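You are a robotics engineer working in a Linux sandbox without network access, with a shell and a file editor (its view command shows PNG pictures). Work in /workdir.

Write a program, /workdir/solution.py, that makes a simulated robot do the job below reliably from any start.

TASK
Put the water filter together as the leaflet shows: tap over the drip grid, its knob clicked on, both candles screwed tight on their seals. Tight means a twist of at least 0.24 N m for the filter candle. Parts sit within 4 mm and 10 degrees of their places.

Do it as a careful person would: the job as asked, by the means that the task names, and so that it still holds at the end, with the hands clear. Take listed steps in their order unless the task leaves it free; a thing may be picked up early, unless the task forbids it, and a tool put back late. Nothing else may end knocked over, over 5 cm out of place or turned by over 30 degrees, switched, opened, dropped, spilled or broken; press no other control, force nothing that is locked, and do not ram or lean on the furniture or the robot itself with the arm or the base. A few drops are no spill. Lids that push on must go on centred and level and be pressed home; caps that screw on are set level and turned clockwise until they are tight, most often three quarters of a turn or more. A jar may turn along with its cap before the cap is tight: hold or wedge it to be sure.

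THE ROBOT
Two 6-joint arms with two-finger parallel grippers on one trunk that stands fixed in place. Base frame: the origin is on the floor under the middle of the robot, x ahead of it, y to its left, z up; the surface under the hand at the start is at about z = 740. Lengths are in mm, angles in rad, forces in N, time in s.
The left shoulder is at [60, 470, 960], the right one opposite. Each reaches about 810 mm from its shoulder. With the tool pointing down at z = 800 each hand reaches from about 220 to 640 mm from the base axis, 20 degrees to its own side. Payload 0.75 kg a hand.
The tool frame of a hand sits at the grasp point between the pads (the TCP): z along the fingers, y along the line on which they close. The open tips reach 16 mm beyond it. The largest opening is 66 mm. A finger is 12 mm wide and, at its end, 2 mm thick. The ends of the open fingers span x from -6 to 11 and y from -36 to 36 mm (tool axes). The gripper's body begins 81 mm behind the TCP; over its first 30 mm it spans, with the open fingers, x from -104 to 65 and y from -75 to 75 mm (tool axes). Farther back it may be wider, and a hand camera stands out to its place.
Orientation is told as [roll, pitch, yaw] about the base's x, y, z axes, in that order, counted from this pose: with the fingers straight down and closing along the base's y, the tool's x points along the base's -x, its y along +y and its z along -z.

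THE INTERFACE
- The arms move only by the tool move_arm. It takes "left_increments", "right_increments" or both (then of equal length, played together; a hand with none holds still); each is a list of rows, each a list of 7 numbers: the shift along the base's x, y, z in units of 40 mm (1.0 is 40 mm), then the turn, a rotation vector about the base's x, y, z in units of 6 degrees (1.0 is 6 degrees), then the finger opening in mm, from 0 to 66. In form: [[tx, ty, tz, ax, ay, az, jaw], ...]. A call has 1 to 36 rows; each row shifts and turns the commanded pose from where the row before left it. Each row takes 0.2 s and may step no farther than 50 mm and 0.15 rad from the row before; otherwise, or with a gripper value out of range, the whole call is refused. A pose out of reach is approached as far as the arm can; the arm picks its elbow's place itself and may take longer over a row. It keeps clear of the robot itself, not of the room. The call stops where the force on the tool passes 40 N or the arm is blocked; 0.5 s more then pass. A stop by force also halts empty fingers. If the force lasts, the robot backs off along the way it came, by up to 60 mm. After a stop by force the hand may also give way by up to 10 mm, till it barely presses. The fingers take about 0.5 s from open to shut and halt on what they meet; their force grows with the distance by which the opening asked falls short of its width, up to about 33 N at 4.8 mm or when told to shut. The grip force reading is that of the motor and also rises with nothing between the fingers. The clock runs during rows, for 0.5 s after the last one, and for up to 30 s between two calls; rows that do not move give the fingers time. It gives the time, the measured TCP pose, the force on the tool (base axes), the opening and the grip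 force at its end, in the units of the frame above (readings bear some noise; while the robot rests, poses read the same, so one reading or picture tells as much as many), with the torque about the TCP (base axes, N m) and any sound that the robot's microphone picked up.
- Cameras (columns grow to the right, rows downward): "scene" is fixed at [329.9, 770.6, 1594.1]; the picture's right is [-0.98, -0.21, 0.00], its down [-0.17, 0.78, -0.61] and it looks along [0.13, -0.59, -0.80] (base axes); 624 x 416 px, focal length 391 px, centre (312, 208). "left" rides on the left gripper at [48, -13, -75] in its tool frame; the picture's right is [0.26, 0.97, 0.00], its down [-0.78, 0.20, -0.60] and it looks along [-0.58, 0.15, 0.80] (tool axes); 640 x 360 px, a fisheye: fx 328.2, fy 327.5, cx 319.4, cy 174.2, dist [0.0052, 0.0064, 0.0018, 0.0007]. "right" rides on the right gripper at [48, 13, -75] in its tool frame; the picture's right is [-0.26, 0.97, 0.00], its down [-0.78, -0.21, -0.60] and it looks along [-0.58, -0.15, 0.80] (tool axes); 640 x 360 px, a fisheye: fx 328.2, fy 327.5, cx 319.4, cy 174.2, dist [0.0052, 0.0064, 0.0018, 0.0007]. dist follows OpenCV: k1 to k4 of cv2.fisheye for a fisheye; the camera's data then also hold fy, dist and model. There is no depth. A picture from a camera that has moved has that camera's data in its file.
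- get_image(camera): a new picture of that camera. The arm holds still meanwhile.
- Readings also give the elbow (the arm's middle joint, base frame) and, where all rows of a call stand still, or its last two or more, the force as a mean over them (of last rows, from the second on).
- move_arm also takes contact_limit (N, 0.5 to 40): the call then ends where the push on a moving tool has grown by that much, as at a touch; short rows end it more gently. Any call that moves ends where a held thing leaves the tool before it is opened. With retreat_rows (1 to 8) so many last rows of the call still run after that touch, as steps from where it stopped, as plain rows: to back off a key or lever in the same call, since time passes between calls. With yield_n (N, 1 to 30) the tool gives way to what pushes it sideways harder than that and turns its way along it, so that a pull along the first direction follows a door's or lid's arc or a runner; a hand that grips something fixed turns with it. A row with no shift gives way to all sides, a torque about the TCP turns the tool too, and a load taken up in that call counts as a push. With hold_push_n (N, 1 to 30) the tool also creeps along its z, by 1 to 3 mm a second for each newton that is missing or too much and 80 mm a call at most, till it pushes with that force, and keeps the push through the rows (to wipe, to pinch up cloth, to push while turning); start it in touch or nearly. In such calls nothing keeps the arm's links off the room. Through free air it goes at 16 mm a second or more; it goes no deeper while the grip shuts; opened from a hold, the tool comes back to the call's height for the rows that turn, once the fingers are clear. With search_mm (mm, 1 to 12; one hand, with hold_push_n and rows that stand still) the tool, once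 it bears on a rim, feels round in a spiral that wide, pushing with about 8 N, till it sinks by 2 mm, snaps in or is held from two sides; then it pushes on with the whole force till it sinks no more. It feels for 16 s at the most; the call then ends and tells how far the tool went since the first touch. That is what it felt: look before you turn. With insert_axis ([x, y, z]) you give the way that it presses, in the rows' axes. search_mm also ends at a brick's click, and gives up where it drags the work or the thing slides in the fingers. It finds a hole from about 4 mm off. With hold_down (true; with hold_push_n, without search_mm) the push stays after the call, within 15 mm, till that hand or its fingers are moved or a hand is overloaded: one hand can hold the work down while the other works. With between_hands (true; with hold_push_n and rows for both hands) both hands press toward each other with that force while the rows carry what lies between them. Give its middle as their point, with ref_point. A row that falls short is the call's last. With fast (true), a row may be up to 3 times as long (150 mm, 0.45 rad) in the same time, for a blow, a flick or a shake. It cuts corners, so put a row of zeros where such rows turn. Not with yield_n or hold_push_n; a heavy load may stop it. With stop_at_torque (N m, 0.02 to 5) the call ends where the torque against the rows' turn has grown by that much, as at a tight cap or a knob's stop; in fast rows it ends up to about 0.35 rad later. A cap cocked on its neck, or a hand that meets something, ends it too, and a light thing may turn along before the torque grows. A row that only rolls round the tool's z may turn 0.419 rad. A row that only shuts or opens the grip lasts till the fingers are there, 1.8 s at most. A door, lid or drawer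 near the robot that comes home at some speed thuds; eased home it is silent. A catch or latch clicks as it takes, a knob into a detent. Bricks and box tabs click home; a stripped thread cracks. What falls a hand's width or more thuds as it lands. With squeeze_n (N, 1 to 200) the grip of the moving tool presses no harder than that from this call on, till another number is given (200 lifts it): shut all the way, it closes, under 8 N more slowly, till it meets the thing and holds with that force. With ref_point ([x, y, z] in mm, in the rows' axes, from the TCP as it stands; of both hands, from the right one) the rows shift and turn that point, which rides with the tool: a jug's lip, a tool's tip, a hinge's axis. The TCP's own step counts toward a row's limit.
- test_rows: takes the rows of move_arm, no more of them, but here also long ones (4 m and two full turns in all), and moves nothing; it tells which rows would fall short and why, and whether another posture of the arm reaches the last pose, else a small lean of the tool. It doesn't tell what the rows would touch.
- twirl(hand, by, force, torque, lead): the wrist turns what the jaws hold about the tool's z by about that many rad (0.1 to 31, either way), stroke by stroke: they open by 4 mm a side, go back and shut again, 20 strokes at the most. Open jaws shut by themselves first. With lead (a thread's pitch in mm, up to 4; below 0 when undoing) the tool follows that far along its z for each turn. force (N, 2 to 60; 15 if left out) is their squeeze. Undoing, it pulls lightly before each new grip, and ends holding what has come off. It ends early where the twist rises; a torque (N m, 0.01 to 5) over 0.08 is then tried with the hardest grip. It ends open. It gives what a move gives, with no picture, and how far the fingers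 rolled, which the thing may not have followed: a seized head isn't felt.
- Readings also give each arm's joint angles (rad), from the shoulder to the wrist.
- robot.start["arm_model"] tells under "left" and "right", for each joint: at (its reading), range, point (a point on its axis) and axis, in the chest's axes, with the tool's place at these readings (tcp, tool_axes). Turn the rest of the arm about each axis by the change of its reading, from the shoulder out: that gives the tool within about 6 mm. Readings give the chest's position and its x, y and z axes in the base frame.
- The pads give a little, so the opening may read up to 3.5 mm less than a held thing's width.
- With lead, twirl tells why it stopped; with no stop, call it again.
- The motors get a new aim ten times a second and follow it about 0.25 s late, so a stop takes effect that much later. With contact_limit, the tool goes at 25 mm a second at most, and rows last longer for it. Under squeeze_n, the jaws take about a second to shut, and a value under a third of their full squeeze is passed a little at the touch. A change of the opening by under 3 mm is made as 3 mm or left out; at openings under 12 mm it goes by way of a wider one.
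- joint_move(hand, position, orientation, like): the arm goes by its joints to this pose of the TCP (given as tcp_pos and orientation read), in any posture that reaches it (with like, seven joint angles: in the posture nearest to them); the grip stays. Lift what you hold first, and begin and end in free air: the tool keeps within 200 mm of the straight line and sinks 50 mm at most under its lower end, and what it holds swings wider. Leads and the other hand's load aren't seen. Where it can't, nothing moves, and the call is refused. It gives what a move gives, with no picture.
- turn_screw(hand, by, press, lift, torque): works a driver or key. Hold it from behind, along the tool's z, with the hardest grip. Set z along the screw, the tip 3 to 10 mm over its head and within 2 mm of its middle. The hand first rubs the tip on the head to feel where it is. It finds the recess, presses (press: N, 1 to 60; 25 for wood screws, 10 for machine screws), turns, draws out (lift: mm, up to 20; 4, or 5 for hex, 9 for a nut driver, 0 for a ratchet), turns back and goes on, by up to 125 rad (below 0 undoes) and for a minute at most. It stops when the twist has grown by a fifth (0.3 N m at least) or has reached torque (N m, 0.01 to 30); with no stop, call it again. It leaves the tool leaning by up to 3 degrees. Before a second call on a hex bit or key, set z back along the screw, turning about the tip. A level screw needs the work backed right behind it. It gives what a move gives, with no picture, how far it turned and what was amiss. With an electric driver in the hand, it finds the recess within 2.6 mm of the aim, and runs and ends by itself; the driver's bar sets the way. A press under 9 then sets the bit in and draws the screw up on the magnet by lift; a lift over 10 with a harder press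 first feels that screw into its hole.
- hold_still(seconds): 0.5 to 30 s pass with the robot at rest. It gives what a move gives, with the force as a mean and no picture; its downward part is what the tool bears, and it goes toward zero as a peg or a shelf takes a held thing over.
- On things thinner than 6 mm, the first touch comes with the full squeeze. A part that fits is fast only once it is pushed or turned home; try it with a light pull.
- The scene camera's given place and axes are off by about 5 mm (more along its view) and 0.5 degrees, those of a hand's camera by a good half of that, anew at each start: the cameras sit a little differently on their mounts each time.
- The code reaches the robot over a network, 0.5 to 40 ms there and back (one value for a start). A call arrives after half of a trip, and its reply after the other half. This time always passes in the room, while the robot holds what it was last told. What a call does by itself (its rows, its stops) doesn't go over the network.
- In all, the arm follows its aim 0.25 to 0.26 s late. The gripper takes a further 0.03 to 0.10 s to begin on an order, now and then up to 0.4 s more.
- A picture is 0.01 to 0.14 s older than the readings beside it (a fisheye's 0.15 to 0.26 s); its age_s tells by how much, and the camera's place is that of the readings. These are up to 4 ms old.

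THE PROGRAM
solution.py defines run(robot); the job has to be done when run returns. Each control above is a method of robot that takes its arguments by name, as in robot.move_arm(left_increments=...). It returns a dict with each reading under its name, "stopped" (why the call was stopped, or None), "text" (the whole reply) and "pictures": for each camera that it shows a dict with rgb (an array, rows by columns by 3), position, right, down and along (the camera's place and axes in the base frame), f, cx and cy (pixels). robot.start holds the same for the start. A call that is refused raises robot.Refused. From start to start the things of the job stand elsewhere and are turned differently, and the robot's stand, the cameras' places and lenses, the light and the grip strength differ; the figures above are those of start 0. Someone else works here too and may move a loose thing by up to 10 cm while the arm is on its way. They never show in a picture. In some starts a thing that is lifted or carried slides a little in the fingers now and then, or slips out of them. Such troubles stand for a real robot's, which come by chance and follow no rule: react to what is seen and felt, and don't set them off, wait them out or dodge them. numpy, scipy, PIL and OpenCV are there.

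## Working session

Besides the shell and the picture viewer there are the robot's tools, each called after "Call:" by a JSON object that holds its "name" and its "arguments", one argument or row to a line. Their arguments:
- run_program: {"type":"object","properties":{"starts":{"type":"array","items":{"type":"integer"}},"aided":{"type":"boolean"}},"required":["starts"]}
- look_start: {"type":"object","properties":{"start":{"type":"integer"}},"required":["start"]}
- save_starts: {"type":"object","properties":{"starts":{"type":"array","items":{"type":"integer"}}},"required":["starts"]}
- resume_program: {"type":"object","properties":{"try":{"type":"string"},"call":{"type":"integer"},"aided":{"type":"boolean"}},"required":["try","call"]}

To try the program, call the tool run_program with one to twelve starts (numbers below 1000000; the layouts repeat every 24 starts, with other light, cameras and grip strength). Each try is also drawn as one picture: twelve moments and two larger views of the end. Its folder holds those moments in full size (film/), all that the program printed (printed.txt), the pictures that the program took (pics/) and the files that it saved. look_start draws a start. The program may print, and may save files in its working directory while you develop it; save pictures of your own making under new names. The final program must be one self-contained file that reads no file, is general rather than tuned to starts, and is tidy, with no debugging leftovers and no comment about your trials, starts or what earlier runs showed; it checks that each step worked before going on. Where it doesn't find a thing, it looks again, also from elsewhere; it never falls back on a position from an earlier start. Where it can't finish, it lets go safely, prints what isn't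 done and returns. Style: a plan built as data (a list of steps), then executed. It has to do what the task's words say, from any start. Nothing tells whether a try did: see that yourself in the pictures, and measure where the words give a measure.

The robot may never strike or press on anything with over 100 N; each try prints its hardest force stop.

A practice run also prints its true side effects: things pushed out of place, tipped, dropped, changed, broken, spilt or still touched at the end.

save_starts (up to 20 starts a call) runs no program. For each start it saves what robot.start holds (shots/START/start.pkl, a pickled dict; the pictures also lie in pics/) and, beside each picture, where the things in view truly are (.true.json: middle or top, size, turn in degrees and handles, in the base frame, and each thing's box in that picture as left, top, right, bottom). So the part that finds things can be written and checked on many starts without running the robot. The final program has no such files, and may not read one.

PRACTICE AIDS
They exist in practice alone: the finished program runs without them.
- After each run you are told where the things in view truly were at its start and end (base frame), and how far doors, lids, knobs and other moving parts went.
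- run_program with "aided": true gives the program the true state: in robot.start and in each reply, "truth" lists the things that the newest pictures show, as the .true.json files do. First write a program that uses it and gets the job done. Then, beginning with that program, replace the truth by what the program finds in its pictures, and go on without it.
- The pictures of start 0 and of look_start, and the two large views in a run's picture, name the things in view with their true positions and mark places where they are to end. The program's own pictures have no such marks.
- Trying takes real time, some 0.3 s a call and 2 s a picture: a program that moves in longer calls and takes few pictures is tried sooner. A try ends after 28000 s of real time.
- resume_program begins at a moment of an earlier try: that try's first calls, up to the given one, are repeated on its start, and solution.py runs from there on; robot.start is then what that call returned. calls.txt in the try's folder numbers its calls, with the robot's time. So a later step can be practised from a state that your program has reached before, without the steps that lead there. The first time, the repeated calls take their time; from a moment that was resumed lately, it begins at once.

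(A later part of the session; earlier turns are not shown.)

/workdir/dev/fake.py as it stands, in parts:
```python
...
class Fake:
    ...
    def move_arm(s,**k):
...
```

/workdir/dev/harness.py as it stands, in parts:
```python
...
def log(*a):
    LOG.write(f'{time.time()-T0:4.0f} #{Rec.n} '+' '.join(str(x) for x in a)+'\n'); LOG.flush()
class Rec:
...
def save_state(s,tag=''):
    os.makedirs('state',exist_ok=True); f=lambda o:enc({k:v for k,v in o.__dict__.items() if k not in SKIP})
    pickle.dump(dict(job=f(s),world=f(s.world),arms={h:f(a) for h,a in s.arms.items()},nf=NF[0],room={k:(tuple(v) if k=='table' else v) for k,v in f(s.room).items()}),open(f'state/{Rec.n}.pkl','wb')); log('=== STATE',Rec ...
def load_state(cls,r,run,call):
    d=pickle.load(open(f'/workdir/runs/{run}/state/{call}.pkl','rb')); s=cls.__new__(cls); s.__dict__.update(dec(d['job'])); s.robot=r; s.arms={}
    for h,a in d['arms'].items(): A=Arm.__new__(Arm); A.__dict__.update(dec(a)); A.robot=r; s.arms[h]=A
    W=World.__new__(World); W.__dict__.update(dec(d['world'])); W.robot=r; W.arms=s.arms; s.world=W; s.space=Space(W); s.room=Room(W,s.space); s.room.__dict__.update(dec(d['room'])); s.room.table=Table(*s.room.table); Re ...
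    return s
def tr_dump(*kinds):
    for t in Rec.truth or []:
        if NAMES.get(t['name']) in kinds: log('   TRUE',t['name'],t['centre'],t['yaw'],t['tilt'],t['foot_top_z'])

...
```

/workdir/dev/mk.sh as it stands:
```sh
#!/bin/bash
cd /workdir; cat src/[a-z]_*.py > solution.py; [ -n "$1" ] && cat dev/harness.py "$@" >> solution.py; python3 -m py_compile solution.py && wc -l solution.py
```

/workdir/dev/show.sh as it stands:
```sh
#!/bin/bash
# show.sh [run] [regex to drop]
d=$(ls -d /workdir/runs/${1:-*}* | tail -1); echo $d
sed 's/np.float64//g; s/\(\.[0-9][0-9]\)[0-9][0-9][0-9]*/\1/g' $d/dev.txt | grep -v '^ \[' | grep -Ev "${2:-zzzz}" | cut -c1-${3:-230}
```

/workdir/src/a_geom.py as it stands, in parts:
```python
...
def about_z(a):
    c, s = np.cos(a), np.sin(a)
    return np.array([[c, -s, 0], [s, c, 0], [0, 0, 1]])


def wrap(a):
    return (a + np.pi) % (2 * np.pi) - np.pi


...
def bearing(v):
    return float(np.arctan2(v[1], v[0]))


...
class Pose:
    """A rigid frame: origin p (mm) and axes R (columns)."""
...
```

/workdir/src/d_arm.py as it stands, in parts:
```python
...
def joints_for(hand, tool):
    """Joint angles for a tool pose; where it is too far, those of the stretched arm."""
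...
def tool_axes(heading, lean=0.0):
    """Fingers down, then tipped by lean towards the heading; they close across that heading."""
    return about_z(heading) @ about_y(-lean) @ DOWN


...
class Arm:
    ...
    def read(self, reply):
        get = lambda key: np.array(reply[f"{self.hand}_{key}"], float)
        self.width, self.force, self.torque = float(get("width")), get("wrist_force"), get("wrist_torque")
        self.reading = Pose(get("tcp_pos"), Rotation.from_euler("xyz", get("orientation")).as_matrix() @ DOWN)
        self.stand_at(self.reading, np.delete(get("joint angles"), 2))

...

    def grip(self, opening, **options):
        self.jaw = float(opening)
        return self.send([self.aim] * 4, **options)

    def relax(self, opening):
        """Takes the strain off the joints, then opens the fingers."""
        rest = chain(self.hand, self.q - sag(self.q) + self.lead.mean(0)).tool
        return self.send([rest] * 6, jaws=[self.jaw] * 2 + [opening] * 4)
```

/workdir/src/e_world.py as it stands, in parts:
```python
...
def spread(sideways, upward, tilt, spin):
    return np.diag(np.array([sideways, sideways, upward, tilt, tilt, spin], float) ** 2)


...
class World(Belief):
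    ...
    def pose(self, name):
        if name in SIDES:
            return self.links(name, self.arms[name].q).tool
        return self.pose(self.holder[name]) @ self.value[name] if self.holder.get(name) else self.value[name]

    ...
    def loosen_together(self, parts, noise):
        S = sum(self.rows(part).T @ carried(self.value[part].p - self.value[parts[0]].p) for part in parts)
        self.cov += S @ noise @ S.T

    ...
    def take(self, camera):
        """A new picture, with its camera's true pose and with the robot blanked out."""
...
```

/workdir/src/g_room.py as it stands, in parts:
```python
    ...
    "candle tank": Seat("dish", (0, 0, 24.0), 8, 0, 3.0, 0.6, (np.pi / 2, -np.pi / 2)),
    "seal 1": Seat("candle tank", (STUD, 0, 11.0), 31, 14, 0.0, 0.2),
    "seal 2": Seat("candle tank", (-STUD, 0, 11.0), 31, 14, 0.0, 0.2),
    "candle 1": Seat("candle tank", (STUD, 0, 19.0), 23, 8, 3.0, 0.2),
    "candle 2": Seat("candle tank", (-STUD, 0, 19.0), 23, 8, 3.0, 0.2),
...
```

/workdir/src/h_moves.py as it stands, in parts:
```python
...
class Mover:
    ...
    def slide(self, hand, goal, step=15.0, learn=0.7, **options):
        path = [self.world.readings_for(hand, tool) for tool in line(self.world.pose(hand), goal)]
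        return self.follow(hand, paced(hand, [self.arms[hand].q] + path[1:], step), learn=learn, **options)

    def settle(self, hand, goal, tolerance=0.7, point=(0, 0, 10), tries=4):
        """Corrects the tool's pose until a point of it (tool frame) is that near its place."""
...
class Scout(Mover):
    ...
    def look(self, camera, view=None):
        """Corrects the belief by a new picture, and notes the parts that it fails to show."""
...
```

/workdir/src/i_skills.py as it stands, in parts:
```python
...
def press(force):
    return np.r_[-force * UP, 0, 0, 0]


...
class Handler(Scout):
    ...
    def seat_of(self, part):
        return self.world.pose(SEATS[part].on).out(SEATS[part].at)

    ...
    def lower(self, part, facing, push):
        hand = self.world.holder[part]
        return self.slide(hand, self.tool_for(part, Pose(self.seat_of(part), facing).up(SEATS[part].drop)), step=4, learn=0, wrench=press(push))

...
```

```bash
cd /workdir; dev/show.sh 015
```

```text
/workdir/runs/015_start0
 385 #423   look114 s [-0.2  0.1 -0.2] [-0. -0. -0.] candle tank:92/0.56 m0.4 e-6.8,-2.9,-0.1 t1.3/1; dish:83/0.56 m0.1 e-5.8,-2.5,-0.5 t1.4/1; stand:72/0.52 m0.0 e-5.7,-3.6,0.4; tap tank:38/0.29 m0.0 e-7.1,-2.6,-0.0; cartridge:15
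 385 #423 FIT seal 1
 385 #423 PICK seal 1 Grasp(hand='right', bearing=5.23, side=1, lean=-0.13)
 402 #425   mv r 34 [ 548 -428  787] err [-1.2 -1.6 -1.6] [-2  5 -3 -1  7  1] F [ 3  0 -3] w 51.8  
 405 #426   look115 right [-0.9 -0.4 -1.7] [-2.  5.  1.] 
 407 #427   mv r 3 [ 550 -429  770] err [-0.7  0.2  0.9] [ 0 -2  1  1  4  0] F [ 1  0 -1] w 51.8  
 410 #428   mv r 3 [ 550 -429  758] err [-0.1 -0.1 -0. ] [ 0  0  1 -1 -1  1] F [-4 -1  0] w 51.8  
 420 #430   mv r 4 [ 549 -428  781] err [-0.5  0.1 -2.3] [ 1  5  0 -1 -2  1] F [ 9  1 -2] w 31.1  
 422 #431   look116 right [-0.  0. -0.] [-0.  0.  0.] seal 1*:138/0.70 m1.4 e-7.8,-5.2,-2.3 t0.2/1
 422 #431 OFFER seal 1 [[ 0.97 -0.26  0.  ]
 444 #433   mv r 41 [ 376  -58 1018] err [-1.5  1.2  0.6] [ 3  2 -7  3  5  3] F [10 14  7] w 31.1  
 447 #434   look117 right [ 0.5 -0.2  0.8] [ 3. -3. -2.] dish:152/0.53 m0.1 e-5.9,-2.6,-0.6 t1.5/1; seal 1*:137/0.66 m0.5 e-6.2,-2.8,-1.5 t1.0/0; candle tank:119/0.54 m0.3 e-7.0,-2.8,-0.1 t1.4/1; cartridge:47/0.31 m0.1 e-6.3,-3.7,
 453 #435   mv r 4 [ 384  -45 1002] err [ 1.5 -0.5 -0.5] [-2 -1  4 -3 -5 -6] F [ 1  1 -1] w 31.1  
 456 #436   look118 right [-0.4 -0.5  1.5] [ 1. -1. -0.] dish:137/0.44 m0.1 e-5.8,-2.6,-0.7 t1.5/1; seal 1*:136/0.66 m0.2 e-5.7,-1.8,-1.6 t0.4/1; candle tank:59/0.44 m0.2 e-6.9,-2.6,-0.3 t1.5/1; cartridge:44/0.27 m0.1 e-6.2,-3.7,0
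 460 #437   mv r 1 [386 -45 999] err [ 0.3 -0.1  0.3] [ -1 -13  26   3 -14   4] F [2 2 0] w 31.1  
 460 #437 misfit ((0.11), (35.02))
 460 #437 === STATE 437 offered seal 1
 460 #437 LOWER seal 1 [[ 0.97 -0.26  0.  ]
 470 #438   mv r 6 [385 -45 978] err [ 0.5  0.2 12. ] [ -1 -10 -23   2  12  -8] F [14 18 11] w 32.3 push 
 470 #438 misfit ((0.77), (25.81))
 473 #439   look119 right [ 0.3 -0.3 -0.4] [-1.  0. -1.] dish:143/0.43 m0.1 e-5.8,-3.5,-0.6 t1.5/1; seal 1*:138/0.66 m0.4 e-6.1,-2.8,-2.3 t1.3/1; cartridge:47/0.30 m0.1 e-6.2,-3.7,0.4 t0.5/1; candle tank:23/0.30 m0.2 e-5.9,-4.6,-0
 473 #439    TRUE candle tank [379.0, -93.0, 985.0] -99.0 1 [934.0, 1035.0]
 473 #439    TRUE rubber seal [387.0, -53.0, 978.0] 91.0 1 [973.0, 983.0]
 473 #439    TRUE rubber seal [366.0, -493.0, 744.0] 62.0 0 [740.0, 749.0]
 473 #439 misfit ((1.59), (24.26))
 473 #439 LET_GO right
 484 #441   mv r 13 [ 354  -89 1091] err [-0.6  0.7  0.1] [  2   8 -15  -1  10  -2] F [ -8 -12  -8] w 42.6  
 487 #442   look120 right [ 0.7 -0.3 -0.7] [-2.  1. -2.] dish:244/0.53 m0.1 e-5.9,-3.5,-0.6 t1.5/1; candle tank:214/0.51 m0.4 e-6.0,-4.2,-0.2 t1.5/1; seal 1:71/0.19 m0.1 e-5.3,-2.9,15.3 t1.8/1; cartridge:65/0.27 m0.1 e-6.3,-3.6,0.
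 487 #442    TRUE candle tank [379.0, -93.0, 985.0] -99.0 1 [934.0, 1035.0]
 487 #442    TRUE rubber seal [387.0, -53.0, 952.0] 92.0 1 [948.0, 957.0]
 487 #442    TRUE rubber seal [366.0, -493.0, 744.0] 62.0 0 [740.0, 749.0]
 487 #442 misfit ((1.80), (15.95))
 487 #442 === STATE 442 fitted seal 1
 490 #443   look121 s [-0.2  0.  -0. ] [-0. -0. -0.] candle tank:96/0.53 m0.0 e-6.0,-4.2,-0.2 t1.5/1; dish:84/0.59 m0.0 e-5.9,-3.6,-0.5 t1.5/1; stand:72/0.54 m0.0 e-5.7,-3.6,0.4; tap tank:38/0.31 m0.0 e-7.0,-2.6,-0.0; seal 1:17/0.
 490 #443 FIT seal 2
 490 #443 PICK seal 2 Grasp(hand='right', bearing=4.97, side=1, lean=0)
 499 #444   mv r 30 [ 368 -491  791] err [-1.5  0.9 -2.8] [ 4  9  1 -3 -1  7] F [ 0 -1 -5] w 52.5  
 502 #445   look122 right [-0.5  0.3 -0.2] [0. 2. 2.] seal 2:137/0.78 m0.7 e-8.7,-3.7,-0.2
 504 #446   mv r 4 [ 368 -492  770] err [-0.7  0.9 -0.9] [ 3  3 -1  1  2  1] F [ 6 -1 -4] w 52.5  
 507 #447   mv r 3 [ 368 -492  759] err [-1.6  0.2 -0.4] [ 1 -1  4 -1 -1  2] F [-3 -2 -5] w 52.5  
 509 #448   mv r 1 [ 368 -493  759] err [ 0.6 -0.   0.7] [ 1 -2 -1 -3  1  3] F [-3  0 -4] w 52.5  
 518 #450   mv r 4 [ 369 -492  782] err [ 0.9 -0.   1.6] [ 2 -4 -1 -5  2  8] F [-2 -1  0] w 31.2  
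 520 #451   look123 right [0.3 0.1 0.2] [ 0. -1. -0.] seal 2*:137/0.73 m1.2 e-7.3,-3.6,-1.5 t0.9/1; lid:37/0.38 m0.0 e-6.9,-4.2,-0.2
 520 #451 OFFER seal 2 [[ 0.71 -0.71  0.  ]
 544 #453   mv r 40 [ 372 -129 1019] err [0.9 1.  2.1] [ 0  0 -6  1  0 -5] F [ 1  2 -1] w 31.2  
 548 #454   look124 right [ 0.2 -0.3  0. ] [-1. -0. -1.] dish:185/0.49 m0.1 e-5.9,-3.6,-0.5 t1.5/1; candle tank:172/0.29 m0.1 e-6.0,-4.1,-0.2 t1.5/1; seal 2*:135/0.63 m0.5 e-6.2,-2.9,-2.3 t0.7/1; seal 1:62/0.15 m0.0 e-6.4,-2.5,13.
 552 #455   mv r 3 [ 371 -129 1006] err [ 1.3 -0.   0.4] [-3  1 -2  1 -2 -6] F [5 4 1] w 31.2  
 555 #456   look125 right [ 0.1 -0.2  0.1] [-0. -0. -1.] dish:175/0.49 m0.1 e-5.9,-3.6,-0.5 t1.5/1; seal 2*:135/0.63 m0.1 e-6.0,-2.3,-2.1 t0.5/1; candle tank:133/0.17 m0.0 e-6.0,-4.1,-0.1 t1.5/1; seal 1:73/0.16 m0.0 e-6.4,-2.5,13.
 560 #457   mv r 1 [ 371 -129 1003] err [-0.7 -0.1 -0.1] [ 1  0  1 -1  2  0] F [-2 -3 -3] w 31.2  
 560 #457 misfit ((0.63), (34.88))
 560 #457 === STATE 457 offered seal 2
 560 #457 LOWER seal 2 [[ 0.71 -0.71  0.  ]
 569 #458   mv r 6 [ 371 -129  982] err [ 0.5 -0.3  0. ] [-2  4 -6  2  7  0] F [0 3 5] w 32.5 push 
 569 #458 misfit ((0.14), (14.06))
 572 #459   look126 right [-0.2 -0.  -0. ] [-1.  0. -0.] dish:145/0.46 m0.0 e-5.9,-3.7,-0.5 t1.5/1; seal 2*:119/0.55 m0.4 e-6.1,-2.6,-1.8 t0.3/1; candle tank:121/0.17 m0.1 e-6.0,-4.1,-0.2 t1.4/1; seal 1:91/0.14 m0.0 e-5.4,-2.5,12.
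 572 #459    TRUE candle tank [379.0, -93.0, 985.0] -99.0 1 [934.0, 1035.0]
 572 #459    TRUE rubber seal [386.0, -53.0, 953.0] 92.0 1 [948.0, 957.0]
 572 #459    TRUE rubber seal [372.0, -136.0, 969.0] 121.0 1 [964.0, 974.0]
 572 #459 misfit ((0.93), (13.85))
 572 #459 LET_GO right
 584 #461   mv r 11 [ 371 -129 1078] err [-0.3 -0.8  0.1] [-1  2 -3  1  7  0] F [-2 -2 -3] w 41.4  
 587 #462   look127 right [ 0.6 -0.5 -0.2] [-1. -0. -2.] candle tank:239/0.56 m0.1 e-6.0,-4.0,-0.1 t1.4/1; dish:237/0.48 m0.0 e-5.9,-3.7,-0.5 t1.5/1; seal 2:70/0.66 m0.7 e-6.2,-3.0,-0.8 t0.2/1; seal 1:65/0.18 m0.1 e-5.4,-2.5,12.8 
 587 #462    TRUE candle tank [379.0, -93.0, 985.0] -99.0 1 [934.0, 1035.0]
 587 #462    TRUE rubber seal [386.0, -53.0, 953.0] 92.0 1 [948.0, 957.0]
 587 #462    TRUE rubber seal [372.0, -136.0, 954.0] 121.0 1 [949.0, 959.0]
 587 #462 misfit ((0.57), (-0.16))
 587 #462 === STATE 462 fitted seal 2
 587 #462 FIT candle 1
 588 #462 PICK candle 1 Grasp(hand='right', bearing=5.23, side=1, lean=0)
 596 #463   mv r 24 [ 585 -334  852] err [ 1.6 -1.1  1.5] [ -2   3 -12  -1   8  -2] F [5 1 0] w 65.9  
 599 #464   look128 right [-0.3 -0.2 -1.6] [-1.  4.  0.] 
 602 #465   mv r 4 [ 585 -335  833] err [-0.6 -0.8  0.3] [-1 -2  2 -1  2 -1] F [-11  -3  -3] w 65.9  
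 604 #466   mv r 5 [ 585 -335  807] err [ 0.6 -0.4  0.5] [-1 -1  1 -1 -3  0] F [-2 -1 -1] w 65.9  
 610 #468   mv r 4 [ 585 -336  831] err [-0.7  0.6 -1.4] [ 0  4 -2  3  3  0] F [ 8  2 -3] w 48.6  
 612 #469   look129 right [-0.1  0.1 -0.2] [-0.  1.  0.] candle 1*:147/0.68 m1.3 e-7.8,-5.6,1.3
 612 #469 OFFER candle 1 [[ 0.87 -0.5   0.  ]
 633 #471   mv r 40 [ 374  -62 1065] err [-0.   0.4 -1.2] [ 1  3  0 -2  0  0] F [ 9 12  4] w 48.6  
 636 #472   look130 right [ 0.3 -0.5  0. ] [-1.  1. -1.] candle tank:157/0.66 m0.1 e-6.0,-4.0,-0.2 t1.5/1; candle 1*:137/0.77 m0.3 e-6.4,-3.9,0.5 t0.1/1; dish:128/0.62 m0.0 e-5.9,-3.7,-0.5 t1.5/1; cartridge:19/0.33 m0.0 e-6.4,-3.7
 641 #473   mv r 5 [ 386  -45 1049] err [-0. -1.  4.] [ -1 -23  32  -1 -16  -1] F [ 1  0 -2] w 48.6  
 644 #474   look131 right [-0.1 -0.5 -0.8] [-5.  4. -1.] candle tank:145/0.60 m0.1 e-6.0,-3.9,-0.1 t1.4/1; candle 1*:132/0.78 m0.0 e-6.3,-3.1,0.6; dish:124/0.60 m0.1 e-5.9,-3.6,-0.5 t1.5/1; cartridge:18/0.37 m0.1 e-6.3,-3.7,0.6 t0
 649 #475   mv r 2 [ 387  -44 1049] err [ 0.1 -0.2 -1.5] [-1 -6 17  1 -8 -1] F [-2 -2 -4] w 48.6  
 649 #475 misfit ((0.20), (25.89))
 649 #475 === STATE 475 offered candle 1
 649 #475 LOWER candle 1 [[ 0.87 -0.5   0.  ]
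 660 #476   mv r 5 [ 387  -44 1030] err [-0.8 -0.8  6.3] [ -1  -5 -13   4  11   0] F [-11 -14 -10] w 48.7 push 
 660 #476 misfit ((0.88), (14.23))
 663 #477   look132 right [ 0.2 -0.9  1.1] [ 0. -0. -1.] candle 1*:133/0.76 m0.2 e-7.2,-4.8,0.9; dish:124/0.49 m0.1 e-6.9,-4.6,1.5 t1.5/0; candle tank:119/0.50 m0.1 e-7.0,-3.9,1.8 t1.5/0; cartridge:20/0.41 m0.1 e-6.4,-4.7,2.1
 663 #477    TRUE candle tank [380.0, -93.0, 983.0] -99.0 0 [935.0, 1031.0]
 663 #477    TRUE filter candle [541.0, -257.0, 776.0] 85.0 0 [740.0, 812.0]
 663 #477    TRUE filter candle [387.0, -51.0, 1006.0] 111.0 0 [970.0, 1042.0]
 663 #477 misfit ((0.81), (16.06))
 663 #477 === STATE 477 candle lowered
```

```bash
cd /workdir; sed -i 's/STUD, 0, 11.0), 31, 14/STUD, 0, 11.7), 30, 14/; s/STUD, 0, 19.0), 23, 8, 3.0/STUD, 0, 20.5), 21, 3, 3.0/' src/g_room.py
cat > dev/r.py <<'E'
def run(robot):
    r=Rec(robot); s=load_state(X,r,'015_start0',477); W=s.world; h='right'; A=s.arms[h]; part='candle 1'
    def st(tag,look=False):
        T=W.pose(h); rad=bearing(s.seat_of(part)-W.pose('candle tank').p)
        log(tag,'z %.1f'%T.p[2],'close dir vs radial %.0f'%np.degrees(wrap(bearing(T.R[:,1])-rad)),'q6 %.3f'%A.q[5],'lag %.0f'%(1000*(joints_for(h,A.aim)[5]-A.q[5])),'Tz %.3f'%A.torque[2],'F',A.force.round(),'w',A.width)
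        if look: s.look(h); tr_dump('candle','candle tank')
    try:
        W.loosen_together(['dish','candle tank','cartridge','seal 1','seal 2'],spread(1,2,0.02,0.005)); st('start',True)
        s.lower(part,s.facing,5); st('lowered',True)
        for k in range(8):
            c=W.pose(part).p; T=W.pose(h); G=Pose(c+about_z(-0.15)@(T.p-c),about_z(-0.15)@T.R)
            s.slide(h,G,learn=0,wrench=press(4)); st('turn',k%2)
    except Exception: log(traceback.format_exc())
    save_state(s,'turned')
E
dev/mk.sh dev/x2.py dev/r.py
```

```text
1842 solution.py
```

Call:
{"name": "resume_program", "arguments": {
  "try": "015_start0",
  "call": 477,
  "aided": true
}}

```text
start 0: the program ran to its end; ended at 1042 s after 15 calls; force stops 0; side effects: wf candle1 is still touched; picture: runs/016_start0/film.png
truly, at the start (base frame, mm): filter stand middle [607.0, 81.0, 776.0], turned -98.0 degrees; drip grid middle [382.0, 85.0, 749.0], turned 97.0 degrees; tap tank middle [663.0, 362.0, 799.0], turned -92.0 degrees; stone cage middle [456.0, 304.0, 774.0], turned 100.0 degrees; middle dish middle [418.0, 458.0, 756.0], turned 85.0 degrees; carbon cartridge middle [586.0, 526.0, 765.0], turned 101.0 degrees; candle tank middle [664.0, -152.0, 788.0], turned -81.0 degrees; filter lid middle [425.0, -275.0, 762.0], turned 86.0 degrees; rubber seal middle [338.0, 12.0, 744.0], turned 75.0 degrees; rubber seal middle [358.0, -71.0, 744.0], turned 77.0 degrees; tap knob middle [365.0, 183.0, 749.0], turned 120.0 degrees; filter candle middle [487.0, -99.0, 776.0], turned 85.0 degrees; filter candle middle [583.0, -338.0, 776.0], turned 81.0 degrees
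truly, at the end (base frame, mm): filter stand middle [345.0, -87.0, 776.0], turned -100.0 degrees; drip grid middle [252.0, -70.0, 755.0], turned 105.0 degrees; tap tank middle [353.0, -89.0, 861.0], turned -98.0 degrees; stone cage middle [379.0, -92.0, 848.0], turned 100.0 degrees; middle dish middle [377.0, -92.0, 928.0], turned -81.0 degrees; carbon cartridge middle [378.0, -93.0, 909.0], turned 100.0 degrees; candle tank middle [376.0, -93.0, 983.0], turned -107.0 degrees; filter lid middle [410.0, -345.0, 762.0], turned 86.0 degrees; rubber seal middle [364.0, -132.0, 952.0], turned 113.0 degrees; tap knob middle [252.0, -74.0, 860.0], turned 141.0 degrees; filter candle middle [541.0, -257.0, 776.0], turned 85.0 degrees; filter candle middle [389.0, -53.0, 1001.0], turned 45.0 degrees
```

```bash
cd /workdir; dev/show.sh 016 '541.0'
```

```text
/workdir/runs/016_start0
 196 #477 start z 1036.7 close dir vs radial 69 q6 -0.177 lag -2 Tz -0.030 F [-11. -14. -10.] w 48.7
 199 #478   look133 right [-0. -0.  0.] [0. 0. 0.] candle 1*:138/0.78 m0.1 e-7.2,-4.8,1.0; dish:124/0.56 m2.5 e-5.4,-2.9,-0.4 t3.3/0; candle tank:127/0.65 m3.2 e-4.0,-0.7,-0.1 t3.2/0; cartridge:19/0.14 m2.0 e-5.4,-3.5,0.2 t2.7/0
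 199 #478    TRUE candle tank [380.0, -93.0, 983.0] -99.0 0 [935.0, 1031.0]
 199 #478    TRUE filter candle [387.0, -51.0, 1006.0] 111.0 0 [970.0, 1042.0]
 199 #478 LOWER candle 1 [[ 0.87 -0.5   0.  ]
 215 #479   mv r 4 [ 389  -42 1021] err [-0.8 -1.  10.4] [ -1  -9 -19   3  14   3] F [-15 -21   8] w 48.7 push 
 215 #479 lowered z 1032.3 close dir vs radial 70 q6 -0.174 lag -4 Tz 0.040 F [-15. -21.   8.] w 48.7
 218 #480   look134 right [ 0.1 -0.1 -0.3] [-1.  1. -0.] candle 1*:138/0.70 m0.1 e-6.4,-4.7,0.6; dish:124/0.47 m0.4 e-6.3,-3.8,-0.2 t2.7/0; candle tank:115/0.39 m0.2 e-4.9,-4.2,0.1 t2.6/0; cartridge:19/0.34 m0.7 e-6.3,-5.1,0.4 t2.
 218 #480    TRUE candle tank [381.0, -90.0, 983.0] -100.0 0 [935.0, 1031.0]
 218 #480    TRUE filter candle [388.0, -49.0, 1001.0] 111.0 0 [965.0, 1037.0]
 233 #481   mv r 5 [ 388  -42 1031] err [-0.6 -1.6  0.3] [-1  0 -2  0  9  0] F [ 6 10 11] w 48.7 push 
 233 #481 turn z 1031.7 close dir vs radial 61 q6 -0.025 lag -2 Tz 0.020 F [ 6. 10. 11.] w 48.7
 245 #482   mv r 5 [ 388  -44 1031] err [-1.5 -1.2 -0.2] [ 0 -8 15  1 -2 -4] F [16 23 12] w 48.7 push 
 245 #482 turn z 1031.3 close dir vs radial 53 q6 0.120 lag 2 Tz 0.030 F [16. 23. 12.] w 48.7
 249 #483   look135 right [ 0.4 -0.7  1. ] [ 1. -1. -2.] candle 1*:141/0.69 m0.1 e-7.2,-4.6,1.4; dish:129/0.36 m0.7 e-4.2,-3.4,-0.9 t3.1/0; candle tank:115/0.55 m0.8 e-0.7,-1.4,-0.6 t3.1/0; cartridge:27/0.14 m0.6 e-4.2,-4.8,-0.2 t
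 249 #483    TRUE candle tank [377.0, -92.0, 983.0] -103.0 0 [935.0, 1031.0]
 249 #483    TRUE filter candle [387.0, -51.0, 1001.0] 94.0 0 [965.0, 1037.0]
 267 #484   mv r 5 [ 387  -45 1031] err [ 0.1 -0.6  0.1] [-1 -5  9  2 -5 -8] F [15 20 11] w 48.7 push 
 267 #484 turn z 1032.2 close dir vs radial 45 q6 0.261 lag 6 Tz 0.010 F [15. 20. 11.] w 48.7
 281 #485   mv r 5 [ 387  -46 1031] err [-0.1 -0.2  1.5] [-1  2 -8  3  6 -7] F [11 11  4] w 48.7 push 
 281 #485 turn z 1033.5 close dir vs radial 36 q6 0.404 lag 5 Tz 0.020 F [11. 11.  4.] w 48.7
 284 #486   look136 right [ 1.1 -0.6 -0. ] [ 1. -0. -3.] candle tank:150/0.51 m0.2 e-0.9,-1.0,-1.7 t3.2/0; candle 1*:144/0.63 m0.1 e-6.1,-4.0,0.8; dish:120/0.41 m0.2 e-3.3,-3.2,-1.0 t3.2/0; seal 2:53/0.09 m0.3 e1.1,-3.9,-0.5 t2.3/
 284 #486    TRUE candle tank [377.0, -92.0, 984.0] -104.0 0 [936.0, 1033.0]
 284 #486    TRUE filter candle [387.0, -52.0, 1002.0] 78.0 0 [966.0, 1038.0]
 301 #487   mv r 5 [ 387  -46 1032] err [ 0.6 -0.2 -0.7] [-2  1  1  4 -1 -7] F [10 13  5] w 48.7 push 
 301 #487 turn z 1032.0 close dir vs radial 28 q6 0.546 lag 5 Tz -0.010 F [10. 13.  5.] w 48.7
 313 #488   mv r 5 [ 388  -47 1032] err [ 0.2 -0.1  0.2] [-2  0  0  4 -1 -5] F [12 18  8] w 48.7 push 
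 313 #488 turn z 1032.2 close dir vs radial 20 q6 0.691 lag 3 Tz 0.020 F [12. 18.  8.] w 48.7
 317 #489   look137 right [ 0.7 -0.4  0.5] [ 2. -1. -2.] candle tank:148/0.40 m0.1 e-1.0,-1.1,-1.7 t3.1/1; candle 1*:147/0.61 m0.1 e-6.5,-3.8,0.6 t0.7/1; dish:120/0.49 m0.1 e-3.4,-3.2,-1.1 t3.2/0; seal 2:75/0.09 m0.1 e2.0,-3.9,-0.
 317 #489    TRUE candle tank [377.0, -92.0, 984.0] -105.0 1 [935.0, 1033.0]
 317 #489    TRUE filter candle [388.0, -52.0, 1002.0] 62.0 1 [965.0, 1038.0]
 337 #490   mv r 5 [ 388  -48 1032] err [ 0.7 -0.4 -0.3] [-2 -2  5  2 -4 -3] F [10 12  4] w 48.7 push 
 337 #490 turn z 1032.1 close dir vs radial 11 q6 0.838 lag 0 Tz -0.020 F [10. 12.  4.] w 48.7
 352 #491   mv r 5 [ 389  -49 1031] err [-0.2 -0.3  0.1] [-1 -6 11  2 -7 -4] F [11 13  5] w 48.7 push 
 352 #491 turn z 1032.2 close dir vs radial 3 q6 0.985 lag 1 Tz 0.050 F [11. 13.  5.] w 48.7
 356 #492   look138 right [0.1 0.1 1.1] [ 3. -3. -0.] candle tank:150/0.37 m0.1 e-0.1,-0.3,-0.8 t3.1/0; candle 1*:147/0.53 m0.0 e-7.5,-2.7,2.0 t1.1/0; dish:128/0.50 m0.1 e-2.5,-3.3,-1.1 t3.1/0; seal 2:74/0.08 m0.1 e4.0,-4.1,0.4 t2
 356 #492    TRUE candle tank [376.0, -93.0, 983.0] -107.0 0 [935.0, 1032.0]
 356 #492    TRUE filter candle [389.0, -53.0, 1001.0] 45.0 0 [965.0, 1037.0]
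 356 #492 === STATE 492 turned
```

```bash
cd /workdir; python3 - <<'E'
p='src/d_arm.py'; s=open(p).read()
s=s.replace('''    def grip(self, opening, **options):''','''    def roll(self, angle, step=0.41, **options):
        """Turns the tool about its own axis, by the last joint alone."""
        n = int(abs(angle) / step) + 1
        row = np.r_[0, 0, 0, self.aim.R[:, 2] * np.degrees(angle) / n / 6, self.jaw].tolist()
        reply = self.robot.move_arm(**{f"{self.hand}_increments": [row] * n}, **options)
        self.read(reply)
        self.aim = self.aim @ Pose(R=about_z(angle))
        return reply

    def grip(self, opening, **options):''')
open(p,'w').write(s)
E
cat > dev/r.py <<'E'
def run(robot):
    r=Rec(robot); s=load_state(X,r,'015_start0',477); W=s.world; h='right'; A=s.arms[h]; part='candle 1'
    def st(tag,look=False):
        T=W.pose(h)
        log(tag,T.p.round(1),'q6 %.3f'%A.q[5],'lag %.0f'%(1000*(joints_for(h,A.aim)[5]-A.q[5])),'Tz %.3f'%A.torque[2],'F',A.force.round(),'w',A.width,Rec.last['right_finger_force'],Rec.last['clock'])
        if look: W.take(h); tr_dump('candle','candle tank')
    try:
        s.lower(part,s.facing,3); st('lowered',True)
        A.load=np.zeros(6); C=W.pose(part); A.relax(57)
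        for k in range(4):
            A.roll(-2.8-A.q[5]); st('back')
            T=W.pose(h); G=Pose(C.p+[0,0,56+16-2*k],tool_axes(bearing(-T.R[:,0]))); s.settle(h,G,1.0,tries=2)
            A.grip(0,squeeze_n=6); s.slide(h,W.pose(h),learn=0,wrench=press(3)); st('gripped',True)
            for j in range(4): A.roll(1.4); st('turn',j%2)
            if abs(A.torque[2])>0.15: break
            A.relax(57)
    except Exception: log(traceback.format_exc())
    save_state(s,'turned')
E
dev/mk.sh dev/x2.py dev/r.py
```

```text
1855 solution.py
```

Call:
{"name": "resume_program", "arguments": {
  "try": "015_start0",
  "call": 477,
  "aided": true
}}

```text
start 0: the program ran to its end; ended at 1042 s after 20 calls; force stops 0; side effects: wf candle1 is still touched; picture: runs/017_start0/film.png
truly, at the start (base frame, mm): filter stand middle [607.0, 81.0, 776.0], turned -98.0 degrees; drip grid middle [382.0, 85.0, 749.0], turned 97.0 degrees; tap tank middle [663.0, 362.0, 799.0], turned -92.0 degrees; stone cage middle [456.0, 304.0, 774.0], turned 100.0 degrees; middle dish middle [418.0, 458.0, 756.0], turned 85.0 degrees; carbon cartridge middle [586.0, 526.0, 765.0], turned 101.0 degrees; candle tank middle [664.0, -152.0, 788.0], turned -81.0 degrees; filter lid middle [425.0, -275.0, 762.0], turned 86.0 degrees; rubber seal middle [338.0, 12.0, 744.0], turned 75.0 degrees; rubber seal middle [358.0, -71.0, 744.0], turned 77.0 degrees; tap knob middle [365.0, 183.0, 749.0], turned 120.0 degrees; filter candle middle [487.0, -99.0, 776.0], turned 85.0 degrees; filter candle middle [583.0, -338.0, 776.0], turned 81.0 degrees
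truly, at the end (base frame, mm): filter stand middle [345.0, -87.0, 776.0], turned -100.0 degrees; drip grid middle [252.0, -70.0, 755.0], turned 105.0 degrees; tap tank middle [353.0, -89.0, 861.0], turned -98.0 degrees; stone cage middle [379.0, -92.0, 848.0], turned 100.0 degrees; middle dish middle [379.0, -94.0, 928.0], turned -80.0 degrees; carbon cartridge middle [380.0, -94.0, 909.0], turned 101.0 degrees; candle tank middle [378.0, -94.0, 983.0], turned -102.0 degrees; filter lid middle [410.0, -345.0, 762.0], turned 86.0 degrees; rubber seal middle [369.0, -135.0, 951.0], turned 119.0 degrees; tap knob middle [252.0, -75.0, 860.0], turned 141.0 degrees; filter candle middle [541.0, -257.0, 776.0], turned 85.0 degrees; filter candle middle [386.0, -53.0, 998.0], turned 150.0 degrees
```

```bash
cd /workdir; dev/show.sh 017 '541.0'
```

```text
/workdir/runs/017_start0
   0 #477 LOWER candle 1 [[ 0.87 -0.5   0.  ]
   8 #478   mv r 3 [ 386  -44 1024] err [-1.3 -0.8  7.4] [  0 -14   0   3   2   0] F [-15 -20 -13] w 48.7 push 
   8 #478 lowered [ 380.8  -54.  1032.5] q6 -0.176 lag -2 Tz -0.040 F [-15. -20. -13.] w 48.7 32.6 1014.6
  10 #479    TRUE candle tank [379.0, -93.0, 983.0] -100.0 0 [935.0, 1031.0]
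  10 #479    TRUE filter candle [386.0, -51.0, 1002.0] 111.0 0 [966.0, 1038.0]
  17 #481 back [ 380.4  -53.6 1033.5] q6 -2.793 lag -8 Tz -0.040 F [ 8. 12.  7.] w 56.7 0.0 1018.7
  19 #482   mv r 2 [ 383  -47 1038] err [ 0.1 -0.4 -1.3] [-2  7 -8  4  8 -1] F [4 3 1] w 56.7  
  29 #484   mv r 1 [ 384  -47 1039] err [ 0.1  0.1 -0.2] [  0   7 -12  -1   8   0] F [-16 -20 -12] w 48.9 push 
  29 #484 gripped [ 379.4  -56.1 1039.3] q6 -2.793 lag -1 Tz -0.020 F [-16. -20. -12.] w 48.9 7.6 1024.2
  32 #485    TRUE candle tank [378.0, -93.0, 983.0] -100.0 0 [935.0, 1031.0]
  32 #485    TRUE filter candle [385.0, -52.0, 1001.0] 111.0 0 [965.0, 1037.0]
  38 #486 turn [ 379.4  -55.2 1037.3] q6 -1.412 lag 17 Tz 0.040 F [14. 18. 14.] w 49.1 7.0 1025.6
  45 #487 turn [ 379.3  -55.9 1036.6] q6 -0.012 lag 18 Tz 0.090 F [ 8. 10. 10.] w 48.9 7.3 1027.0
  47 #488    TRUE candle tank [378.0, -93.0, 983.0] -101.0 0 [935.0, 1031.0]
  47 #488    TRUE filter candle [386.0, -52.0, 1000.0] -49.0 0 [964.0, 1036.0]
  53 #489 turn [ 379.1  -55.6 1035.4] q6 1.394 lag 12 Tz 0.080 F [14. 18. 15.] w 48.9 7.4 1028.5
  59 #490 turn [ 379.4  -56.2 1036.2] q6 2.789 lag 17 Tz 0.050 F [-16. -20. -12.] w 48.9 6.7 1029.8
  61 #491    TRUE candle tank [378.0, -94.0, 984.0] -102.0 1 [935.0, 1034.0]
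  61 #491    TRUE filter candle [386.0, -53.0, 1000.0] 151.0 1 [964.0, 1036.0]
  70 #493 back [ 377.9  -56.7 1037.5] q6 -2.798 lag -6 Tz -0.010 F [ -7. -11.  -8.] w 56.8 0.1 1035.3
  71 #494   mv r 1 [ 383  -47 1036] err [-0.1 -0.2 -3.2] [ 0  3  6  1 -1 -2] F [ 9 12  5] w 56.8  
  73 #495   mv r 1 [ 384  -47 1037] err [ 0.6 -0.3  2.1] [-1 -5  3 -1 -4 -3] F [ -8 -11  -7] w 56.8  
  81 #497    TEXT move_arm stopped in row 3 (right hand): the held thing left the tool; the commanded pose is now the measured one
  81 #497   mv r 1 [ 384  -49 1044] err [-0.  -0.4  3.6] [ 0 -2 -8 -2  5  0] F [12 18 14] w 26.9 push stopped in row 3 (right hand): the held thing left the tool; the commanded pose is now the measured one
  81 #497 Traceback (most recent call last):
  File "solution.py", line 1850, in run
    A.grip(0,squeeze_n=6); s.slide(h,W.pose(h),learn=0,wrench=press(3)); st('gripped',True)
                           ~~~~~~~^^^^^^^^^^^^^^^^^^^^^^^^^^^^^^^^^^^^^
  File "solution.py", line 1436, in slide
    return self.follow(hand, paced(hand, [self.arms[hand].q] + path[1:], step), learn=learn, **options)
           ~~~~~~~~~~~^^^^^^^^^^^^^^^^^^^^^^^^^^^^^^^^^^^^^^^^^^^^^^^^^^^^^^^^^^^^^^^^^^^^^^^^^^^^^^^^^
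  File "solution.py", line 1425, in follow
    raise Trouble(f"the {hand} hand was stopped ({reply['stopped']})")
<run_path>.Trouble: the right hand was stopped (stopped in row 3 (right hand): the held thing left the tool; the commanded pose is now the measured one)

  81 #497 === STATE 497 turned
```

```bash
cd /workdir; cat > dev/r.py <<'E'
def run(robot):
    r=Rec(robot); s=load_state(X,r,'015_start0',477); W=s.world; h='right'; A=s.arms[h]; part='candle 1'
    def st(tag,look=False):
        T=W.pose(h)
        log(tag,T.p.round(1),'q6 %.3f'%A.q[5],'lag %.0f'%(1000*(joints_for(h,A.aim)[5]-A.q[5])),'Tz %.3f'%A.torque[2],'F',A.force.round(),'w',A.width,Rec.last['right_finger_force'],Rec.last['clock'])
        if look: W.take(h); tr_dump('candle','candle tank')
    try:
        s.lower(part,s.facing,3); st('lowered',True)
        A.load=np.zeros(6); C=W.pose(part); turned=0
        for k in range(4):
            A.relax(57); A.roll(-2.8-A.q[5]); st('back')
            T=W.pose(h); G=Pose(C.p+[0,0,50+16-turned*3/6.28],tool_axes(bearing(-T.R[:,0]))); s.settle(h,G,1.0,tries=2)
            A.grip(0,squeeze_n=6); st('gripped'); save_state(s,'gripped')
            n=1 if k<2 else 8
            for j in range(n):
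                A.roll(5.6/n); turned+=5.6/n; st('turn',n==1 or j%2 or abs(A.torque[2])>0.12)
                if abs(A.torque[2])>0.2: break
            if abs(A.torque[2])>0.2: break
    except Exception: log(traceback.format_exc())
    save_state(s,'turned')
E
dev/mk.sh dev/x2.py dev/r.py
```

```text
1857 solution.py
```

Call:
{"name": "resume_program", "arguments": {
  "try": "015_start0",
  "call": 477,
  "aided": true
}}

```text
start 0: the program ran to its end; ended at 1073 s after 47 calls; force stops 0; side effects: wf candle1 is still touched; picture: runs/018_start0/film.png
truly, at the start (base frame, mm): filter stand middle [607.0, 81.0, 776.0], turned -98.0 degrees; drip grid middle [382.0, 85.0, 749.0], turned 97.0 degrees; tap tank middle [663.0, 362.0, 799.0], turned -92.0 degrees; stone cage middle [456.0, 304.0, 774.0], turned 100.0 degrees; middle dish middle [418.0, 458.0, 756.0], turned 85.0 degrees; carbon cartridge middle [586.0, 526.0, 765.0], turned 101.0 degrees; candle tank middle [664.0, -152.0, 788.0], turned -81.0 degrees; filter lid middle [425.0, -275.0, 762.0], turned 86.0 degrees; rubber seal middle [338.0, 12.0, 744.0], turned 75.0 degrees; rubber seal middle [358.0, -71.0, 744.0], turned 77.0 degrees; tap knob middle [365.0, 183.0, 749.0], turned 120.0 degrees; filter candle middle [487.0, -99.0, 776.0], turned 85.0 degrees; filter candle middle [583.0, -338.0, 776.0], turned 81.0 degrees
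truly, at the end (base frame, mm): filter stand middle [344.0, -87.0, 777.0], turned -101.0 degrees; drip grid middle [252.0, -69.0, 752.0], turned 104.0 degrees; tap tank middle [347.0, -90.0, 862.0], turned -98.0 degrees; stone cage middle [373.0, -93.0, 851.0], turned 100.0 degrees; middle dish middle [369.0, -94.0, 930.0], turned -83.0 degrees; carbon cartridge middle [370.0, -95.0, 912.0], turned 99.0 degrees; candle tank middle [365.0, -96.0, 988.0], turned -124.0 degrees; filter lid middle [410.0, -345.0, 762.0], turned 86.0 degrees; rubber seal middle [343.0, -129.0, 954.0], turned 96.0 degrees; tap knob middle [247.0, -75.0, 857.0], turned 141.0 degrees; filter candle middle [541.0, -257.0, 776.0], turned 85.0 degrees; filter candle middle [388.0, -61.0, 998.0], turned 20.0 degrees
```

```bash
cd /workdir; dev/show.sh 018 '541.0'
```

```text
/workdir/runs/018_start0
   0 #477 LOWER candle 1 [[ 0.87 -0.5   0.  ]
   8 #478   mv r 3 [ 386  -44 1024] err [-1.4 -1.2 10.2] [  0 -15  -8   3   9   0] F [-15 -18 -12] w 48.7 push 
   8 #478 lowered [ 380.6  -54.3 1035.2] q6 -0.176 lag -1 Tz -0.040 F [-15. -18. -12.] w 48.7 33.2 1014.6
  11 #479    TRUE candle tank [379.0, -93.0, 983.0] -100.0 0 [935.0, 1031.0]
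  11 #479    TRUE filter candle [386.0, -52.0, 1004.0] 111.0 0 [968.0, 1040.0]
  16 #481 back [ 380.5  -53.6 1039. ] q6 -2.791 lag -9 Tz 0.020 F [7. 8. 5.] w 56.7 0.1 1018.6
  17 #482   mv r 2 [ 383  -47 1034] err [-0.5 -1.8  6.8] [ -2  -3 -19   3  18  -1] F [-13 -17  -8] w 56.7  
  19 #483   mv r 2 [ 383  -46 1034] err [ 0.2  0.2 -4.2] [ 0  7  1  1  0 -3] F [-5 -6 -6] w 56.7  
  26 #484 gripped [ 379.6  -55.3 1031.6] q6 -2.792 lag 0 Tz -0.020 F [-3. -4. -0.] w 49.0 6.6 1023.7
  26 #484 === STATE 484 gripped
  40 #485 turn [ 380.1  -55.7 1032.3] q6 2.792 lag 16 Tz 0.030 F [-6. -9. -3.] w 49.0 6.4 1027.0
  42 #486    TRUE candle tank [377.0, -92.0, 985.0] -104.0 1 [934.0, 1035.0]
  42 #486    TRUE filter candle [387.0, -51.0, 1001.0] 151.0 1 [965.0, 1038.0]
  49 #488 back [ 378.9  -54.4 1032. ] q6 -2.789 lag -12 Tz 0.000 F [1. 1. 1.] w 57.0 0.0 1032.4
  54 #489 gripped [ 379.3  -55.  1032.5] q6 -2.801 lag -0 Tz -0.030 F [13. 17. 11.] w 49.3 4.1 1034.2
  54 #489 === STATE 489 gripped
  69 #490 turn [ 379.9  -56.5 1031.7] q6 2.784 lag 14 Tz 0.060 F [-13. -20. -14.] w 49.0 6.0 1037.5
  72 #491    TRUE candle tank [376.0, -91.0, 984.0] -107.0 1 [934.0, 1034.0]
  72 #491    TRUE filter candle [388.0, -51.0, 998.0] -165.0 1 [961.0, 1034.0]
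  81 #493 back [ 378.3  -56.7 1033.2] q6 -2.791 lag -8 Tz -0.020 F [-2. -2. -1.] w 56.8 0.2 1042.7
  82 #494   mv r 1 [ 384  -47 1030] err [ 0.4  0.6 -6.1] [-1  6 11  2 -8 -6] F [17 20  8] w 56.8  
  84 #495   mv r 2 [ 383  -47 1030] err [-0.7  0.4  0.4] [ 1  1 -3  2  2 -5] F [13 17  8] w 56.8  
  89 #496 gripped [ 378.4  -55.4 1030.9] q6 -2.795 lag 3 Tz -0.010 F [-12. -15.  -7.] w 48.9 7.1 1047.6
  89 #496 === STATE 496 gripped
  93 #497 turn [ 379.4  -55.7 1032.7] q6 -2.106 lag 14 Tz 0.060 F [-0. -1. -3.] w 48.9 6.5 1048.7
  96 #498 turn [ 380.8  -56.  1031.4] q6 -1.409 lag 16 Tz 0.060 F [ -7. -11. -11.] w 48.9 7.5 1049.6
  99 #499    TRUE candle tank [373.0, -92.0, 984.0] -113.0 1 [934.0, 1034.0]
  99 #499    TRUE filter candle [390.0, -54.0, 998.0] 143.0 1 [961.0, 1034.0]
 104 #500 turn [ 381.1  -55.9 1032.5] q6 -0.711 lag 18 Tz 0.040 F [12. 13.  6.] w 48.9 7.0 1050.7
 109 #501 turn [ 381.7  -56.6 1033.5] q6 -0.010 lag 17 Tz 0.080 F [-6. -9. -8.] w 48.9 6.7 1051.6
 111 #502    TRUE candle tank [372.0, -93.0, 986.0] -113.0 2 [933.0, 1039.0]
 111 #502    TRUE filter candle [388.0, -54.0, 1000.0] 62.0 2 [962.0, 1037.0]
 115 #503 turn [ 381.9  -56.4 1032.9] q6 0.690 lag 17 Tz 0.080 F [6. 6. 1.] w 48.9 6.8 1052.6
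 119 #504 turn [ 381.9  -56.7 1032.1] q6 1.399 lag 8 Tz 0.080 F [10.  9.  2.] w 48.9 7.2 1053.7
 121 #505    TRUE candle tank [372.0, -92.0, 985.0] -113.0 2 [935.0, 1036.0]
 121 #505    TRUE filter candle [388.0, -53.0, 997.0] -18.0 2 [960.0, 1034.0]
 125 #506 turn [ 381.7  -57.  1031.9] q6 2.090 lag 17 Tz 0.050 F [5. 4. 0.] w 48.9 6.4 1054.7
 129 #507 turn [ 381.1  -56.8 1032. ] q6 2.792 lag 16 Tz -0.020 F [10. 10.  4.] w 48.9 6.8 1055.7
 132 #508    TRUE candle tank [374.0, -91.0, 985.0] -112.0 2 [934.0, 1036.0]
 132 #508    TRUE filter candle [389.0, -52.0, 997.0] -98.0 2 [960.0, 1033.0]
 146 #510 back [ 379.8  -57.2 1034. ] q6 -2.788 lag -10 Tz -0.020 F [4. 5. 1.] w 56.8 0.2 1061.1
 148 #511   mv r 2 [ 383  -47 1027] err [ 0.1  0.3 -1. ] [-1  5 -6  2  5  0] F [-4 -4 -6] w 56.8  
 157 #512 gripped [ 380.6  -56.4 1028.3] q6 -2.785 lag 1 Tz 0.050 F [17. 19. 12.] w 49.4 6.5 1064.6
 157 #512 === STATE 512 gripped
 162 #513 turn [ 380.4  -56.1 1028.2] q6 -2.091 lag 7 Tz 0.060 F [8. 7. 3.] w 49.4 6.7 1065.8
 166 #514 turn [ 381.2  -56.3 1031.1] q6 -1.400 lag 17 Tz 0.060 F [ -8. -12. -11.] w 49.4 7.2 1066.7
 169 #515    TRUE candle tank [373.0, -93.0, 985.0] -117.0 2 [934.0, 1037.0]
 169 #515    TRUE filter candle [391.0, -55.0, 997.0] -146.0 2 [960.0, 1034.0]
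 174 #516 turn [ 381.2  -55.8 1030.8] q6 -0.692 lag 8 Tz 0.050 F [12. 14.  6.] w 49.4 7.1 1067.8
 177 #517 turn [ 381.5  -56.7 1032.3] q6 0.002 lag 14 Tz 0.070 F [-3. -6. -5.] w 49.4 6.8 1068.8
 180 #518    TRUE candle tank [369.0, -93.0, 987.0] -117.0 3 [933.0, 1040.0]
 180 #518    TRUE filter candle [387.0, -56.0, 998.0] 133.0 3 [960.0, 1035.0]
 184 #519 turn [ 381.9  -56.7 1032.1] q6 0.704 lag 13 Tz 0.050 F [ -8. -13.  -9.] w 49.4 7.4 1069.8
 189 #520 turn [ 382.6  -57.4 1030.6] q6 1.402 lag 14 Tz 0.010 F [ 3. -0. -2.] w 49.4 7.2 1070.8
 191 #521    TRUE candle tank [370.0, -90.0, 985.0] -116.0 2 [934.0, 1037.0]
 191 #521    TRUE filter candle [388.0, -52.0, 995.0] 54.0 2 [958.0, 1032.0]
 197 #522 turn [ 382.7  -57.9 1031.8] q6 2.097 lag 20 Tz 0.040 F [ -9. -13. -10.] w 49.3 6.9 1071.8
 205 #523 turn [ 382.4  -57.  1034.5] q6 2.811 lag 6 Tz 0.070 F [ -9. -15. -10.] w 47.6 6.5 1073.4
 207 #524    TRUE candle tank [365.0, -96.0, 988.0] -124.0 4 [932.0, 1044.0]
 207 #524    TRUE filter candle [388.0, -61.0, 998.0] 20.0 4 [961.0, 1036.0]
 207 #524 === STATE 524 turned
```

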